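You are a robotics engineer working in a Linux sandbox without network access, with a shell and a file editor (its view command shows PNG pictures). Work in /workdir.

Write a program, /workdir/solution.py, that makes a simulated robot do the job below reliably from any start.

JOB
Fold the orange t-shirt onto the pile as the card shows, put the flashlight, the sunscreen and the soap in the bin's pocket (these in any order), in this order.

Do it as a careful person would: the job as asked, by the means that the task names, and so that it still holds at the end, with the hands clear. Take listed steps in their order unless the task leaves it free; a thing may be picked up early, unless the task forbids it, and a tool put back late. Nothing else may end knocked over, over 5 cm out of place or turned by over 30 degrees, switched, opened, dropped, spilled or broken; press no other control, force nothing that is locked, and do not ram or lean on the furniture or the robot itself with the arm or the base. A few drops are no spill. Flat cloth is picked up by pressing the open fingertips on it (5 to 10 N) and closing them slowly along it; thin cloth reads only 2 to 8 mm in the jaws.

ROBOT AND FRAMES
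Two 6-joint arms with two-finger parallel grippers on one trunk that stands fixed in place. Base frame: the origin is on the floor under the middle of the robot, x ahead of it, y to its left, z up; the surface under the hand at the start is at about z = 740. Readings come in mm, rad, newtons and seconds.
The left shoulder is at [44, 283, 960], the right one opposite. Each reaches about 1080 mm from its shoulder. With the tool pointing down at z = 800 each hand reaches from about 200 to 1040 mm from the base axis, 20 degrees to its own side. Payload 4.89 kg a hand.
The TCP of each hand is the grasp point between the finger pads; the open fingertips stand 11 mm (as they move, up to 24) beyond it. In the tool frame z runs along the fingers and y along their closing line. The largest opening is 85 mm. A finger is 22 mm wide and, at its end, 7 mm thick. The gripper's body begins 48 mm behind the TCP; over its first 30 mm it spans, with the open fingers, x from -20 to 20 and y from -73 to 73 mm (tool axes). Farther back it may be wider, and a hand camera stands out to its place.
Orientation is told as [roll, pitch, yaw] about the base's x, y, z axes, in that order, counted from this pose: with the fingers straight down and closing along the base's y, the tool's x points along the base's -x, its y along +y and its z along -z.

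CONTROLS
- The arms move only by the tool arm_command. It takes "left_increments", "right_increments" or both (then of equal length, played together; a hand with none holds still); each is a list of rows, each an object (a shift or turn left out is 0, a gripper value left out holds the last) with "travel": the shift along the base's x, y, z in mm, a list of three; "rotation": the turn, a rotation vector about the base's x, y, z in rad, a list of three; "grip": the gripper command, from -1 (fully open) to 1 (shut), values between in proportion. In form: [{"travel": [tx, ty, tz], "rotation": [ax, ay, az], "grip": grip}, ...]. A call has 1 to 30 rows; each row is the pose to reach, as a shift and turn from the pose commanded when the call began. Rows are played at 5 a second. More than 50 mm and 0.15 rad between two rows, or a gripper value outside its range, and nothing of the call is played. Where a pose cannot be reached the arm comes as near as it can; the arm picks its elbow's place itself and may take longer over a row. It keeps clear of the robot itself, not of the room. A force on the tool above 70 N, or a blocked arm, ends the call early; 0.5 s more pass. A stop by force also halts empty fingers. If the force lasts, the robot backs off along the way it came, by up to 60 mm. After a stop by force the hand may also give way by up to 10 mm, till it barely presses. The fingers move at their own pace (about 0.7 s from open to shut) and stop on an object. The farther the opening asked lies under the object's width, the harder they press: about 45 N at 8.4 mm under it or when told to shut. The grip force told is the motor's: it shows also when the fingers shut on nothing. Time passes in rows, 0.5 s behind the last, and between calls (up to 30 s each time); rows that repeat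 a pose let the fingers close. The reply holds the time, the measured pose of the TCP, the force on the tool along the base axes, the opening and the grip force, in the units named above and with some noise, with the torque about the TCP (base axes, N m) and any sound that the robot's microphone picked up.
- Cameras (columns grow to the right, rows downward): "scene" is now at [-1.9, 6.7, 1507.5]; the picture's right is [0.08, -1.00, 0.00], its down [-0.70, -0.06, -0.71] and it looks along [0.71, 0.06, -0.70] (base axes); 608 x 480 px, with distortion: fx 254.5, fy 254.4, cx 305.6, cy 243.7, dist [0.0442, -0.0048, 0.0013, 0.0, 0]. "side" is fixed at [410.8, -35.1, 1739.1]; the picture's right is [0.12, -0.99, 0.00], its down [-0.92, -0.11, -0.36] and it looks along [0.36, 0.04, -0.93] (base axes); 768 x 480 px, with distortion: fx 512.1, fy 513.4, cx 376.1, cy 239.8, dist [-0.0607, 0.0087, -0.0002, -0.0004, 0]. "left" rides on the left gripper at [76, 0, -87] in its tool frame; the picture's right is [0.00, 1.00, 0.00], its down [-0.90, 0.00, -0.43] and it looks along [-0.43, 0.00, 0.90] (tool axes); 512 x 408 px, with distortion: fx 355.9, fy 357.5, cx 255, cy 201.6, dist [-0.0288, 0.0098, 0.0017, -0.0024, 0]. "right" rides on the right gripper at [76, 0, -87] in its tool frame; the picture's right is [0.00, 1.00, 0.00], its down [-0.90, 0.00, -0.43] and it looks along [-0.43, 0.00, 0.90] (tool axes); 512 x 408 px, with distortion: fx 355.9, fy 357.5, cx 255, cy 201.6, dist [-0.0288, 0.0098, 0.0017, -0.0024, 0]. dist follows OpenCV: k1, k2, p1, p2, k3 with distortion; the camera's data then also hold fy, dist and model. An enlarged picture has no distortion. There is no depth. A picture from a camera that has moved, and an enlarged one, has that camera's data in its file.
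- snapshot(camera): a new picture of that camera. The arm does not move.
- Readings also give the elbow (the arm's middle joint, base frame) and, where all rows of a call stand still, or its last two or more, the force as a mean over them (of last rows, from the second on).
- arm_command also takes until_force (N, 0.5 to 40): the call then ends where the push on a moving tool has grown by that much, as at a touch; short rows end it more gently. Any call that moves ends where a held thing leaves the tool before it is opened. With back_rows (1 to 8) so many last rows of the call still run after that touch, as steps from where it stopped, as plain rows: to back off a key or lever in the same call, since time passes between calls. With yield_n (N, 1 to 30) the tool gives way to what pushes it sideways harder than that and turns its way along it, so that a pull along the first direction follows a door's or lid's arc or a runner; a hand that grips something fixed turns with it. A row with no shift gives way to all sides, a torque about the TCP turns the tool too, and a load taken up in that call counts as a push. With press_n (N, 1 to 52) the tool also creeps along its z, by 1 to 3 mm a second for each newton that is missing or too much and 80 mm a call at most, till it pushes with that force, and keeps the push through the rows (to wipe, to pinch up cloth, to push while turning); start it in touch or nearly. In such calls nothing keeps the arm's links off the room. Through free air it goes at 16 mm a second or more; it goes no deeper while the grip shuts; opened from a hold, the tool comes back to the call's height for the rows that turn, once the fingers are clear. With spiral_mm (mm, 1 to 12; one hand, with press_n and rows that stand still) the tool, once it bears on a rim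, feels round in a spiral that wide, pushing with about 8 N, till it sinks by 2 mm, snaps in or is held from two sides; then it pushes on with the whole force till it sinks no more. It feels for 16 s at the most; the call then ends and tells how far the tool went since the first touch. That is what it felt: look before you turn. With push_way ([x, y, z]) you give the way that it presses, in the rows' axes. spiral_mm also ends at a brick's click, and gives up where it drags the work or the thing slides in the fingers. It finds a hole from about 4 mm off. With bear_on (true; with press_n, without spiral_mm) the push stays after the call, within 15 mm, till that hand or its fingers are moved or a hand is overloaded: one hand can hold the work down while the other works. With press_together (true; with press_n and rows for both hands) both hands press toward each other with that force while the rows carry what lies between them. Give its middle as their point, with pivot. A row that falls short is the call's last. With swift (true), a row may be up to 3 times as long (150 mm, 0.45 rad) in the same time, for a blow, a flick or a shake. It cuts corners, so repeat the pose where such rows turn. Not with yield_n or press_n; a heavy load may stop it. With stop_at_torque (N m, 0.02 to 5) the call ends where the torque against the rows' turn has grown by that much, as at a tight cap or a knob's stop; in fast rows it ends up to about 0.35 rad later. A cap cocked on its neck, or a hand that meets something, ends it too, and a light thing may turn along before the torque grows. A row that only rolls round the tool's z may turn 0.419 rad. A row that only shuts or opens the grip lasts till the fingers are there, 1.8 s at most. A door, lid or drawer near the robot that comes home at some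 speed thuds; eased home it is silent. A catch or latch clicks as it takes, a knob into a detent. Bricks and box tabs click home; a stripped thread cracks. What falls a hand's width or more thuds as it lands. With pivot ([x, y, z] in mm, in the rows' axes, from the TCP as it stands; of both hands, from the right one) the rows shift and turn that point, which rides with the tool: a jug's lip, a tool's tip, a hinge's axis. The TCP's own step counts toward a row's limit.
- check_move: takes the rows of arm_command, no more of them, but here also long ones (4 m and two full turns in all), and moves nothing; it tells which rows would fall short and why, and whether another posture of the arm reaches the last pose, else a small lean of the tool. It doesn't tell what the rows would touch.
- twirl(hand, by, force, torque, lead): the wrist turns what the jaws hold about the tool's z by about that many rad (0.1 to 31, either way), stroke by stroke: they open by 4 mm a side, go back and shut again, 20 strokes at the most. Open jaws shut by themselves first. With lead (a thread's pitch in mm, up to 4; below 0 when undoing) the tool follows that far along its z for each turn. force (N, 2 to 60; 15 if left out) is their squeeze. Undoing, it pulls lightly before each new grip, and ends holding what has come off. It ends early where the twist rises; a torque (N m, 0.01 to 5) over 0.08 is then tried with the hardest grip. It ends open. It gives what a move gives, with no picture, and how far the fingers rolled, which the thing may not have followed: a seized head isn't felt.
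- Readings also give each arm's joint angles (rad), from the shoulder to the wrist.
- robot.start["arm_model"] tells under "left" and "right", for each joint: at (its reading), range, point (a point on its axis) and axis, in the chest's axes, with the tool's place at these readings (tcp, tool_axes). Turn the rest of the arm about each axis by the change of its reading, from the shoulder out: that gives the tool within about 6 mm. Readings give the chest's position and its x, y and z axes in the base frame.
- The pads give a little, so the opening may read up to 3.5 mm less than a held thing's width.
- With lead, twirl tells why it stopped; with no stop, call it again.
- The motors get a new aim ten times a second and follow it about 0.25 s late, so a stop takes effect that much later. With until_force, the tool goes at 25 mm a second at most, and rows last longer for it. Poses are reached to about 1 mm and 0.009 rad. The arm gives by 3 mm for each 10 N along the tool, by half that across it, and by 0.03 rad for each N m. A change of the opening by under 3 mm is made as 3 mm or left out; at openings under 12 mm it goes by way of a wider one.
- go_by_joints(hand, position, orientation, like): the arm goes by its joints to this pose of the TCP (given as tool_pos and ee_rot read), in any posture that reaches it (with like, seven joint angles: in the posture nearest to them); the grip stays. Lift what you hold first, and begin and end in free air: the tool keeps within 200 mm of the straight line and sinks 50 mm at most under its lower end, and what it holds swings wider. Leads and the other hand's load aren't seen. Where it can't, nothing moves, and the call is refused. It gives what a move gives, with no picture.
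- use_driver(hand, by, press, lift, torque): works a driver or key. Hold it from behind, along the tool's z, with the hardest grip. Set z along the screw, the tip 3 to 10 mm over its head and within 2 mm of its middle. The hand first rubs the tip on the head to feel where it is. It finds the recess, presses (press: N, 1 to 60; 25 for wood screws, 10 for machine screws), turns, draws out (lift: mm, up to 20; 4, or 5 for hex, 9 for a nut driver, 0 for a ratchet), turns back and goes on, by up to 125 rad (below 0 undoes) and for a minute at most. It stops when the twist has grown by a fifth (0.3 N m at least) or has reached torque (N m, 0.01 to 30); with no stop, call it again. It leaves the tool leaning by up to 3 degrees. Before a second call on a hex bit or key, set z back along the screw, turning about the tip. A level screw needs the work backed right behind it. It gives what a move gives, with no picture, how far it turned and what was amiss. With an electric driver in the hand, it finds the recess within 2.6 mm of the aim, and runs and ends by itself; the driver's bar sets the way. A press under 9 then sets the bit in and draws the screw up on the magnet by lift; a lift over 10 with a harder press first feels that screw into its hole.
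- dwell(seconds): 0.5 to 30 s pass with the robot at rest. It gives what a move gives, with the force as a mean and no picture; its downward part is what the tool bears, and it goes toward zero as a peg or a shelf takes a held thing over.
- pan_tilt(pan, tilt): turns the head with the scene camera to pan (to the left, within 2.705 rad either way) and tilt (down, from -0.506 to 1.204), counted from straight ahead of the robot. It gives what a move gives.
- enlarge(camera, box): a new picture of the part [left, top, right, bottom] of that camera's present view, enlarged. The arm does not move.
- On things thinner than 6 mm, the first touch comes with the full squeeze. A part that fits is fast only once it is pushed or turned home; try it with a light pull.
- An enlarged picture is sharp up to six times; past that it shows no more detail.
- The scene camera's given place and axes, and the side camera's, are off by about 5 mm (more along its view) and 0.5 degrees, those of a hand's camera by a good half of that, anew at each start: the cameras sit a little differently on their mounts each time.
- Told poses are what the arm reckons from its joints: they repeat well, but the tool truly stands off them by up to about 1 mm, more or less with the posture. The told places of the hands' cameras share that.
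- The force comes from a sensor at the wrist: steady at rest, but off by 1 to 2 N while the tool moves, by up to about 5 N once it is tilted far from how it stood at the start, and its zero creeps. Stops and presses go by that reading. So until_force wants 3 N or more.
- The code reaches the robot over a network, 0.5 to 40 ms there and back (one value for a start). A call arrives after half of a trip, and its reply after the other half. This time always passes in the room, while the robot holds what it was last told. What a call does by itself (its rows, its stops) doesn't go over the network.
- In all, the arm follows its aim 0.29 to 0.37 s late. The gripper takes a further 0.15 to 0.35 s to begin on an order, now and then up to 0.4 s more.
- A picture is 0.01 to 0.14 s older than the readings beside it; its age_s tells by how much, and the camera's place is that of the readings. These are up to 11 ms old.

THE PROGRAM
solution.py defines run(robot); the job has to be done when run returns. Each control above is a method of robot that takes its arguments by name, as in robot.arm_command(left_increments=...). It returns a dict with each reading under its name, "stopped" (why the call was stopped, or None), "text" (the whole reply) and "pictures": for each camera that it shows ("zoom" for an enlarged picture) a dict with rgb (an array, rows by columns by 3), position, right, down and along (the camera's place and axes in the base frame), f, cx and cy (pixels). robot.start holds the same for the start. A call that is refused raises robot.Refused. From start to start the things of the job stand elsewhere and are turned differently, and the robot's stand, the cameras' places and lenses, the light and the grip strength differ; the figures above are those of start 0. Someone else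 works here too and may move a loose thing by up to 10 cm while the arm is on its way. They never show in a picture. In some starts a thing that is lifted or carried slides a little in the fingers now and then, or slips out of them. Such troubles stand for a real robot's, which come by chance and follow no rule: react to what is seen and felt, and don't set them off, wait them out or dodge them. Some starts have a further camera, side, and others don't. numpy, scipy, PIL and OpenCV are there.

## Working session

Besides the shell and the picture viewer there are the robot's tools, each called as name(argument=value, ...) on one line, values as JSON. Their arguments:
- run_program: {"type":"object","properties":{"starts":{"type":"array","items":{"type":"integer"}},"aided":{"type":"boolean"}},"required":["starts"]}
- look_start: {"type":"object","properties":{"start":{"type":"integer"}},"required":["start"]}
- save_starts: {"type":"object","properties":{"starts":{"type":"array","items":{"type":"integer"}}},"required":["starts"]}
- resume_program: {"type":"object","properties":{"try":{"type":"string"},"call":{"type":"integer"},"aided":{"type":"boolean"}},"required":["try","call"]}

Start 0 reads:
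t: 0.0
left_tool_pos: [557.5, 225.9, 1088.9]
left_ee_rot: [0.0, -0.002, -0.004]
left_force: [0.0, 0.0, 0.0]
left_wrist_torque: [0.0, 0.0, 0.0]
left_grip_width: 85.3
left_grasp_force: 0.1
left_joint angles: [0.119, 0.066, 0.0, 1.641, 1.709, 1.573, 0.117]
left_elbow: [87.0, 410.2, 1383.8]
right_tool_pos: [686.8, -362.4, 1013.7]
right_ee_rot: [-0.002, 0.0, -0.002]
right_force: [0.0, 0.0, 0.0]
right_wrist_torque: [0.0, 0.0, 0.0]
right_grip_width: 85.3
right_grasp_force: 0.0
right_joint angles: [-0.122, 0.33, 0.0, 1.515, 1.847, 1.573, -0.12]
right_elbow: [197.1, -430.0, 1362.1]
chest position: [0.2, -0.1, 960.1]
chest axes: [[1.0, -0.0004, 0.0], [0.0004, 1.0, 0.0], [0.0, 0.0, 1.0]]
head pan, tilt: [0.08, 0.775]
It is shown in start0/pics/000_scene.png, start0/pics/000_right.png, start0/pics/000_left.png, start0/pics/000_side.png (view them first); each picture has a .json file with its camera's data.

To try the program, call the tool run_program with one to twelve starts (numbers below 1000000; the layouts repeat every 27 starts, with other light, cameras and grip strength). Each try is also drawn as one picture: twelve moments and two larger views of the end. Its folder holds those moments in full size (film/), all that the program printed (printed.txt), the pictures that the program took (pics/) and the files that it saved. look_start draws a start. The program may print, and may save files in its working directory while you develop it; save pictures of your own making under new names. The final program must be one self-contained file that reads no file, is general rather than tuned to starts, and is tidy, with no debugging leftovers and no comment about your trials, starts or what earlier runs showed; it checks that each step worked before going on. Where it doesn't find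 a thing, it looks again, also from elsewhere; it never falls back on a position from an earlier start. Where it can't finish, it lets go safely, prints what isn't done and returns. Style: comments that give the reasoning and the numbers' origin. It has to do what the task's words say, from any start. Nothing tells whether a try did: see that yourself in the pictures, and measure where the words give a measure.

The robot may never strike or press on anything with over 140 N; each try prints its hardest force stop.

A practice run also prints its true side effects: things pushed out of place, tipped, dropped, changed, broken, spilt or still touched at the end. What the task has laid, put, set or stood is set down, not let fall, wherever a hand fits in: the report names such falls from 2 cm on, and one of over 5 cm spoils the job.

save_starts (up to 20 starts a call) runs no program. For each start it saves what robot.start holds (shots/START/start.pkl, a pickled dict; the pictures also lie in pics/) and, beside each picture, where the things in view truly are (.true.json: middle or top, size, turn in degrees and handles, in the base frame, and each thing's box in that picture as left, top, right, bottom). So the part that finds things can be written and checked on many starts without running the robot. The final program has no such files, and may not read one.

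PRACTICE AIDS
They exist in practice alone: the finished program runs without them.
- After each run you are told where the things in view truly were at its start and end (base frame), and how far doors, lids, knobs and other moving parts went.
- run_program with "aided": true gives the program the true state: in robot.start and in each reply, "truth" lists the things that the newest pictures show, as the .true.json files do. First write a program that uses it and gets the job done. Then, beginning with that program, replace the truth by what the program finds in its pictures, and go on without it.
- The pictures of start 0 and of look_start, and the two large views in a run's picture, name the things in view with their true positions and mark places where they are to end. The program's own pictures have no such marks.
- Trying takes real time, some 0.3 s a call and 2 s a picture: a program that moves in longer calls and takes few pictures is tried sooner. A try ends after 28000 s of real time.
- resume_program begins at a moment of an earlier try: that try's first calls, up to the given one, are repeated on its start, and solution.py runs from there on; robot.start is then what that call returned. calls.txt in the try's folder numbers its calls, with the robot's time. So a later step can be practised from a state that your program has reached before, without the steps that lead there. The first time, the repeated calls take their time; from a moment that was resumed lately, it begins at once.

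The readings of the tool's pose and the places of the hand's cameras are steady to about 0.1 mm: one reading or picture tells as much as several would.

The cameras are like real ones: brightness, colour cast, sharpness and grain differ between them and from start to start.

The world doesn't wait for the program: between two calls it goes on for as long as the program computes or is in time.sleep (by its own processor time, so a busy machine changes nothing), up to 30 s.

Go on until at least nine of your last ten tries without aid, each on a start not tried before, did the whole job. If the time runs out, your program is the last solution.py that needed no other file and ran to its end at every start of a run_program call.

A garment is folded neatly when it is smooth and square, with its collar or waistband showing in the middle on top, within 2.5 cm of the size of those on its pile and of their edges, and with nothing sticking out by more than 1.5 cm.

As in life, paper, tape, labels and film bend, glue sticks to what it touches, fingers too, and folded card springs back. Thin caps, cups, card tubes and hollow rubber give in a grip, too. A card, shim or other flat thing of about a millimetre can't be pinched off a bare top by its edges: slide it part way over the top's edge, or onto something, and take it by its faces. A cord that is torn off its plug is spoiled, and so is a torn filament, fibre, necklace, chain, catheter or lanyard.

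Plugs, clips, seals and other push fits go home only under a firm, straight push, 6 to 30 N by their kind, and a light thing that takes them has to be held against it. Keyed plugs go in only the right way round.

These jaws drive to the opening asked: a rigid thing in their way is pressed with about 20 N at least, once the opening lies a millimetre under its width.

```bash
cd /workdir; ls -laR . | head -50; for f in start0/pics/*.json; do echo $f; cat $f; echo; done; nproc; free -g; python3 -c "import sys,numpy,scipy,cv2,PIL; print(sys.version,numpy.__version__,scipy.__version__,cv2.__version__,PIL.__version__)"; pip list 2>/dev/null
```

```text
.:
total 16
drwxr-xr-x  4 agent agent 4096 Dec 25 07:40 .
drwxr-xr-x 22 root  root  4096 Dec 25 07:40 ..
drwxr-xr-x  2 agent agent 4096 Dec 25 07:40 pics
drwxr-xr-x  3 agent agent 4096 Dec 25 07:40 start0

./pics:
total 8
drwxr-xr-x 2 agent agent 4096 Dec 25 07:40 .
drwxr-xr-x 4 agent agent 4096 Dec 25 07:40 ..

./start0:
total 12
drwxr-xr-x 3 agent agent 4096 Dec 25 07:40 .
drwxr-xr-x 4 agent agent 4096 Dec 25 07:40 ..
drwxr-xr-x 2 agent agent 4096 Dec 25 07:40 pics

./start0/pics:
total 1564
drwxr-xr-x 2 agent agent   4096 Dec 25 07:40 .
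drwxr-xr-x 3 agent agent   4096 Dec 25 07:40 ..
-rw-r--r-- 1 agent agent    272 Jan  1  1970 000_left.json
-rw-r--r-- 1 agent agent 295320 Jan  1  1970 000_left.png
-rw-r--r-- 1 agent agent    275 Jan  1  1970 000_right.json
-rw-r--r-- 1 agent agent 258659 Jan  1  1970 000_right.png
-rw-r--r-- 1 agent agent    267 Jan  1  1970 000_scene.json
-rw-r--r-- 1 agent agent 452767 Jan  1  1970 000_scene.png
-rw-r--r-- 1 agent agent    274 Jan  1  1970 000_side.json
-rw-r--r-- 1 agent agent 559275 Jan  1  1970 000_side.png
start0/pics/000_left.json
{"position": [481.3, 226.1, 1175.8], "right": [0.0002, 1.0, 0.0015], "down": [0.9013, -0.0009, 0.4332], "along": [0.4332, 0.0012, -0.9013], "f": 355.9, "cx": 255.0, "cy": 201.6, "fy": 357.5, "dist": [-0.0288, 0.0098, 0.0017, -0.0024, 0], "model": "radial", "age_s": 0.047}
start0/pics/000_right.json
{"position": [609.4, -361.3, 1099.4], "right": [-0.0015, 1.0, -0.0013], "down": [0.9019, 0.0019, 0.4319], "along": [0.4319, -0.0005, -0.9019], "f": 355.9, "cx": 255.0, "cy": 201.6, "fy": 357.5, "dist": [-0.0288, 0.0098, 0.0017, -0.0024, 0], "model": "radial", "age_s": 0.041}
start0/pics/000_scene.json
{"position": [-1.9, 6.7, 1507.5], "right": [0.079, -0.9969, 0.0], "down": [-0.6971, -0.0552, -0.7148], "along": [0.7126, 0.0564, -0.6993], "f": 254.5, "cx": 305.6, "cy": 243.7, "fy": 254.4, "dist": [0.0442, -0.0048, 0.0013, 0.0, 0], "model": "radial", "age_s": 0.031}
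start0/pics/000_side.json
{"position": [410.8, -35.1, 1739.1], "right": [0.1187, -0.9929, 0.0], "down": [-0.9244, -0.1105, -0.365], "along": [0.3624, 0.0433, -0.931], "f": 512.1, "cx": 376.1, "cy": 239.8, "fy": 513.4, "dist": [-0.0607, 0.0087, -0.0002, -0.0004, 0], "model": "radial", "age_s": 0.076}
2
               total        used        free      shared  buff/cache   available
Mem:               3           0           3           0           0           3
Swap:              0           0           0
3.13.15 (main, Aug  5 2026, 12:25:43) [GCC 15.3.0] 2.3.5 1.16.1 4.12.0 12.3.0
```

View /workdir/start0/pics/000_scene.png

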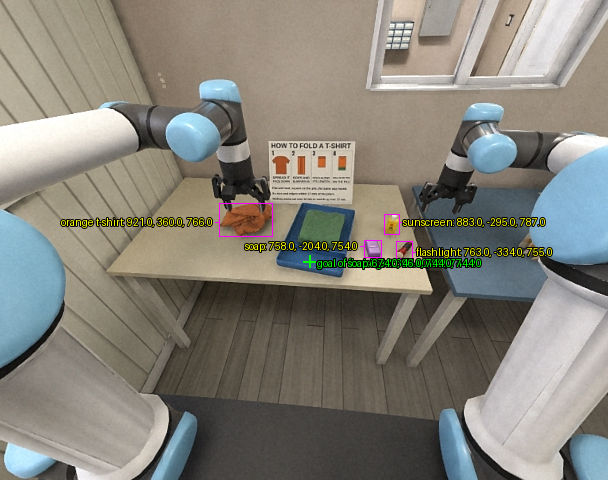

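View /workdir/start0/pics/000_side.png

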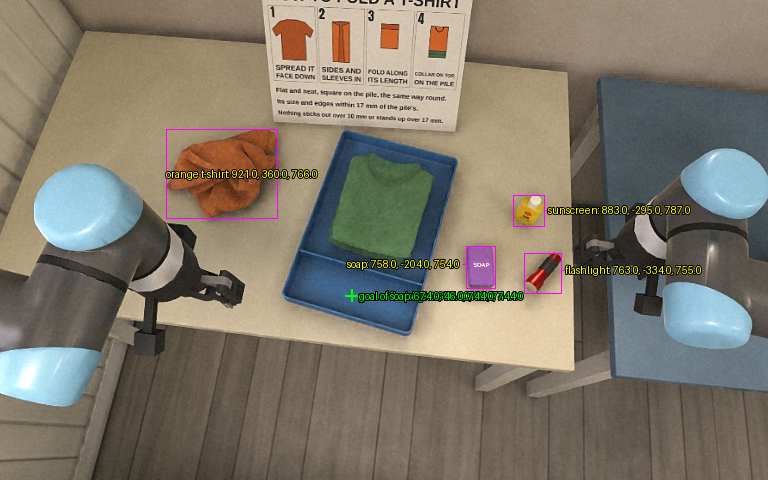

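View /workdir/start0/pics/000_left.png

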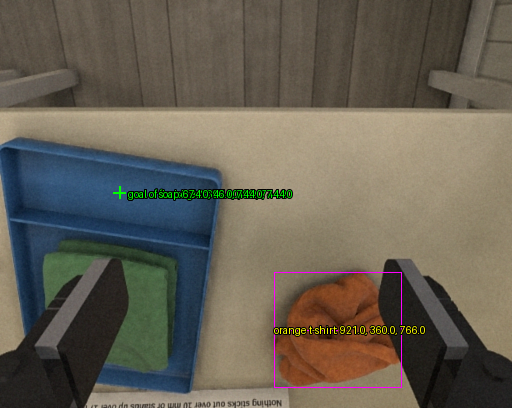

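View /workdir/start0/pics/000_right.png

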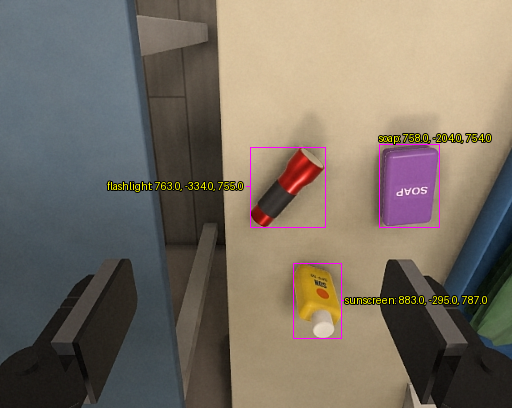

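save_starts(starts=[0,1,2,3,4,5,6,7,8,9,10,11,12,13,14,15,16,17,18,19])

```text
shots/0: start.pkl, pics/000_scene.true.json, pics/000_right.true.json, pics/000_left.true.json, pics/000_side.true.json
shots/1: start.pkl, pics/000_scene.true.json, pics/000_right.true.json, pics/000_left.true.json, pics/000_side.true.json
shots/2: start.pkl, pics/000_scene.true.json, pics/000_right.true.json, pics/000_left.true.json, pics/000_side.true.json
shots/3: start.pkl, pics/000_scene.true.json, pics/000_right.true.json, pics/000_left.true.json, pics/000_side.true.json
shots/4: start.pkl, pics/000_scene.true.json, pics/000_right.true.json, pics/000_left.true.json, pics/000_side.true.json
shots/5: start.pkl, pics/000_scene.true.json, pics/000_right.true.json, pics/000_left.true.json, pics/000_side.true.json
shots/6: start.pkl, pics/000_scene.true.json, pics/000_right.true.json, pics/000_left.true.json, pics/000_side.true.json
shots/7: start.pkl, pics/000_scene.true.json, pics/000_right.true.json, pics/000_left.true.json, pics/000_side.true.json
shots/8: start.pkl, pics/000_scene.true.json, pics/000_right.true.json, pics/000_left.true.json, pics/000_side.true.json
shots/9: start.pkl, pics/000_scene.true.json, pics/000_right.true.json, pics/000_left.true.json, pics/000_side.true.json
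shots/10: start.pkl, pics/000_scene.true.json, pics/000_right.true.json, pics/000_left.true.json, pics/000_side.true.json
shots/11: start.pkl, pics/000_scene.true.json, pics/000_right.true.json, pics/000_left.true.json, pics/000_side.true.json
shots/12: start.pkl, pics/000_scene.true.json, pics/000_right.true.json, pics/000_left.true.json, pics/000_side.true.json
shots/13: start.pkl, pics/000_scene.true.json, pics/000_right.true.json, pics/000_left.true.json, pics/000_side.true.json
shots/14: start.pkl, pics/000_scene.true.json, pics/000_right.true.json, pics/000_left.true.json, pics/000_side.true.json
shots/15: start.pkl, pics/000_scene.true.json, pics/000_right.true.json, pics/000_left.true.json, pics/000_side.true.json
shots/16: start.pkl, pics/000_scene.true.json, pics/000_right.true.json, pics/000_left.true.json, pics/000_side.true.json
shots/17: start.pkl, pics/000_scene.true.json, pics/000_right.true.json, pics/000_left.true.json, pics/000_side.true.json
shots/18: start.pkl, pics/000_scene.true.json, pics/000_right.true.json, pics/000_left.true.json, pics/000_side.true.json
shots/19: start.pkl, pics/000_scene.true.json, pics/000_right.true.json, pics/000_left.true.json, pics/000_side.true.json
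```

save_starts(starts=[20,21,22,23,24,25,26,27,28,29])

```text
shots/20: start.pkl, pics/000_scene.true.json, pics/000_right.true.json, pics/000_left.true.json, pics/000_side.true.json
shots/21: start.pkl, pics/000_scene.true.json, pics/000_right.true.json, pics/000_left.true.json, pics/000_side.true.json
shots/22: start.pkl, pics/000_scene.true.json, pics/000_right.true.json, pics/000_left.true.json, pics/000_side.true.json
shots/23: start.pkl, pics/000_scene.true.json, pics/000_right.true.json, pics/000_left.true.json, pics/000_side.true.json
shots/24: start.pkl, pics/000_scene.true.json, pics/000_right.true.json, pics/000_left.true.json, pics/000_side.true.json
shots/25: start.pkl, pics/000_scene.true.json, pics/000_right.true.json, pics/000_left.true.json, pics/000_side.true.json
shots/26: start.pkl, pics/000_scene.true.json, pics/000_right.true.json, pics/000_left.true.json, pics/000_side.true.json
shots/27: start.pkl, pics/000_scene.true.json, pics/000_right.true.json, pics/000_left.true.json, pics/000_side.true.json
shots/28: start.pkl, pics/000_scene.true.json, pics/000_right.true.json, pics/000_left.true.json, pics/000_side.true.json
shots/29: start.pkl, pics/000_scene.true.json, pics/000_right.true.json, pics/000_left.true.json, pics/000_side.true.json
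```

```bash
cd /workdir; ls shots/0 shots/0/pics; cat shots/0/pics/000_scene.true.json; echo; python3 -c "
import pickle
s=pickle.load(open('shots/0/start.pkl','rb'))
for k,v in s.items():
    if k=='pictures':
        for c,p in v.items(): print(c,{a:(b if a!='rgb' else b.shape) for a,b in p.items()})
    else: print(k,':',v)
"
```

```text
shots/0:
pics
start.pkl

shots/0/pics:
000_left.json
000_left.png
000_left.true.json
000_right.json
000_right.png
000_right.true.json
000_scene.json
000_scene.png
000_scene.true.json
000_side.json
000_side.png
000_side.true.json
{"time_s": 0.0, "things": [{"name": "orange t-shirt", "centre": [921.0, 360.0, 766.0], "corners": [[861.0, 279.0, 763.0], [1030.0, 281.0, 747.0], [943.0, 473.0, 748.0], [806.0, 383.0, 745.0]], "top_z": 813.0, "own_corners": [[939.0, 356.0, 741.0], [899.0, 409.0, 741.0], [873.0, 443.0, 745.0], [995.0, 295.0, 741.0]], "lies_open": 0.24, "neck": [908.0, 475.0, 741.0], "box": [219, 203, 272, 236]}, {"name": "flashlight", "centre": [763.0, -334.0, 755.0], "size": [33.0, 33.0, 90.0], "yaw": -36.0, "tilt": 93, "foot_top_z": [736.0, 774.0], "box": [396, 241, 412, 258]}, {"name": "bin's pocket", "top": [674.0, 46.0, 744.0], "size": [94.0, 252.0], "yaw": 170.0}, {"name": "sunscreen", "centre": [883.0, -295.0, 787.0], "size": [44.0, 26.0, 94.0], "yaw": -111.0, "tilt": 0, "foot_top_z": [740.0, 834.0], "box": [384, 214, 399, 234]}, {"name": "soap", "centre": [758.0, -204.0, 754.0], "size": [52.0, 84.0, 28.0], "yaw": -84.0, "tilt": 0, "foot_top_z": [740.0, 768.0], "box": [364, 240, 381, 257]}]}
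stopped : None
text : t: 0.0
left_tool_pos: [557.5, 225.9, 1088.9]
left_ee_rot: [0.0, -0.002, -0.004]
left_force: [0.0, 0.0, 0.0]
left_wrist_torque: [0.0, 0.0, 0.0]
left_grip_width: 85.3
left_grasp_force: 0.1
left_joint angles: [0.119, 0.066, 0.0, 1.641, 1.709, 1.573, 0.117]
left_elbow: [87.0, 410.2, 1383.8]
right_tool_pos: [686.8, -362.4, 1013.7]
right_ee_rot: [-0.002, 0.0, -0.002]
right_force: [0.0, 0.0, 0.0]
right_wrist_torque: [0.0, 0.0, 0.0]
right_grip_width: 85.3
right_grasp_force: 0.0
right_joint angles: [-0.122, 0.33, 0.0, 1.515, 1.847, 1.573, -0.12]
right_elbow: [197.1, -430.0, 1362.1]
chest position: [0.2, -0.1, 960.1]
chest axes: [[1.0, -0.0004, 0.0], [0.0004, 1.0, 0.0], [0.0, 0.0, 1.0]]
head pan, tilt: [0.08, 0.775]
t : 0.0
left_tool_pos : [557.5, 225.9, 1088.9]
left_ee_rot : [0.0, -0.002, -0.004]
left_force : [0.0, 0.0, 0.0]
left_wrist_torque : [0.0, 0.0, 0.0]
left_grip_width : 85.3
left_grasp_force : 0.1
left_joint angles : [0.119, 0.066, 0.0, 1.641, 1.709, 1.573, 0.117]
left_elbow : [87.0, 410.2, 1383.8]
right_tool_pos : [686.8, -362.4, 1013.7]
right_ee_rot : [-0.002, 0.0, -0.002]
right_force : [0.0, 0.0, 0.0]
right_wrist_torque : [0.0, 0.0, 0.0]
right_grip_width : 85.3
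right_grasp_force : 0.0
right_joint angles : [-0.122, 0.33, 0.0, 1.515, 1.847, 1.573, -0.12]
right_elbow : [197.1, -430.0, 1362.1]
chest position : [0.2, -0.1, 960.1]
chest axes : [[1.0, -0.0004, 0.0], [0.0004, 1.0, 0.0], [0.0, 0.0, 1.0]]
head pan, tilt : [0.08, 0.775]
scene {'position': array([  -1.9,    6.7, 1507.5]), 'right': array([ 0.079 , -0.9969,  0.    ]), 'down': array([-0.6971, -0.0552, -0.7148]), 'along': array([ 0.7126,  0.0564, -0.6993]), 'f': 254.5, 'cx': 305.6, 'cy': 243.7, 'fy': 254.4, 'dist': array([ 0.0442, -0.0048,  0.0013,  0.    ,  0.    ]), 'model': 'radial', 'age_s': 0.031, 'rgb': (480, 608, 3)}
right {'position': array([ 609.4, -361.3, 1099.4]), 'right': array([-0.0015,  1.    , -0.0013]), 'down': array([0.9019, 0.0019, 0.4319]), 'along': array([ 4.319e-01, -5.000e-04, -9.019e-01]), 'f': 355.9, 'cx': 255.0, 'cy': 201.6, 'fy': 357.5, 'dist': array([-0.0288,  0.0098,  0.0017, -0.0024,  0.    ]), 'model': 'radial', 'age_s': 0.041, 'rgb': (408, 512, 3)}
left {'position': array([ 481.3,  226.1, 1175.8]), 'right': array([2.0e-04, 1.0e+00, 1.5e-03]), 'down': array([ 9.013e-01, -9.000e-04,  4.332e-01]), 'along': array([ 0.4332,  0.0012, -0.9013]), 'f': 355.9, 'cx': 255.0, 'cy': 201.6, 'fy': 357.5, 'dist': array([-0.0288,  0.0098,  0.0017, -0.0024,  0.    ]), 'model': 'radial', 'age_s': 0.047, 'rgb': (408, 512, 3)}
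side {'position': array([ 410.8,  -35.1, 1739.1]), 'right': array([ 0.1187, -0.9929,  0.    ]), 'down': array([-0.9244, -0.1105, -0.365 ]), 'along': array([ 0.3624,  0.0433, -0.931 ]), 'f': 512.1, 'cx': 376.1, 'cy': 239.8, 'fy': 513.4, 'dist': array([-0.0607,  0.0087, -0.0002, -0.0004,  0.    ]), 'model': 'radial', 'age_s': 0.076, 'rgb': (480, 768, 3)}
arm_model : {'left': {'at': [0.11886, 0.06615, 0.0, 1.64096, 1.70885, 1.57167, 0.11624], 'range': [[-2.96706, 2.96706], [-1.65806, 1.95477], [0.0, 0.0], [0.03491, 2.86234], [-1.15192, 4.76475], [-2.96706, 2.96706], [-3.05433, 3.05433]], 'point': [[60.0, 420.0, 0.0], [43.6, 283.0, 0.0], [43.6, 283.0, 0.0], [87.1, 409.7, 424.1], [472.7, 363.7, 370.8], [457.7, 237.6, 370.8], [557.1, 225.8, 271.0]], 'axis': [[0.0, 0.0, -1.0], [0.1185, 0.993, 0.0], [0.0, 0.0, 0.0], [0.1185, 0.993, 0.0], [-0.1185, -0.993, 0.0], [0.993, -0.1185, 0.0017], [-0.0018, -0.0007, 1.0]], 'slides': [False, False, False, False, False, False, False], 'tcp': [557.4, 225.9, 128.9], 'tool_axes': [[-1.0, 0.0026, -0.0018], [0.0026, 1.0, 0.0007], [0.0018, 0.0007, -1.0]]}, 'right': {'at': [-0.12147, 0.33022, 0.0, 1.51547, 1.84638, 1.57272, -0.1206], 'range': [[-2.96706, 2.96706], [-1.65806, 1.95477], [0.0, 0.0], [0.03491, 2.86234], [-1.15192, 4.76475], [-2.96706, 2.96706], [-3.05433, 3.05433]], 'point': [[60.0, -420.0, 0.0], [76.7, -283.0, 0.0], [76.7, -283.0, 0.0], [197.7, -429.8, 402.0], [572.2, -475.5, 295.6], [587.6, -349.4, 295.6], [686.9, -361.8, 195.7]], 'axis': [[0.0, 0.0, 1.0], [0.1212, 0.9926, 0.0], [0.0, 0.0, 0.0], [0.1212, 0.9926, 0.0], [-0.1212, -0.9926, 0.0], [-0.9926, 0.1212, -0.0006], [0.0004, -0.002, -1.0]], 'slides': [False, False, False, False, False, False, False], 'tcp': [686.9, -362.1, 53.6], 'tool_axes': [[-1.0, 0.001, -0.0004], [0.001, 1.0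, -0.002], [0.0004, -0.002, -1.0]]}}
```

```bash
cd /workdir; mkdir -p dev view; cat > dev/mont.py <<'E'
import cv2,numpy as np,sys
def mont(ims,cols,out,labels=None,scale=1.0):
    ims=[cv2.resize(i,None,fx=scale,fy=scale,interpolation=cv2.INTER_AREA if scale<1 else cv2.INTER_CUBIC) if scale!=1 else i.copy() for i in ims]
    h=max(i.shape[0] for i in ims);w=max(i.shape[1] for i in ims)
    rows=(len(ims)+cols-1)//cols
    M=np.zeros((rows*h,cols*w,3),np.uint8)
    for k,i in enumerate(ims):
        if i.ndim==2: i=cv2.cvtColor(i,cv2.COLOR_GRAY2BGR)
        r,c=divmod(k,cols)
        M[r*h:r*h+i.shape[0],c*w:c*w+i.shape[1]]=i
        if labels: 
            cv2.putText(M,str(labels[k]),(c*w+3,r*h+16),0,0.55,(0,0,0),3)
            cv2.putText(M,str(labels[k]),(c*w+3,r*h+16),0,0.55,(0,255,255),1)
    cv2.imwrite(out,M)
E
python3 -c "
import sys; sys.path.insert(0,'dev')
from mont import *
for a in range(0,30,10):
    mont([cv2.imread(f'shots/{i}/pics/000_side.png') for i in range(a,a+10)],3,f'view/side{a}.png',list(range(a,a+10)),0.75)
"
```

```text
(no output)
```

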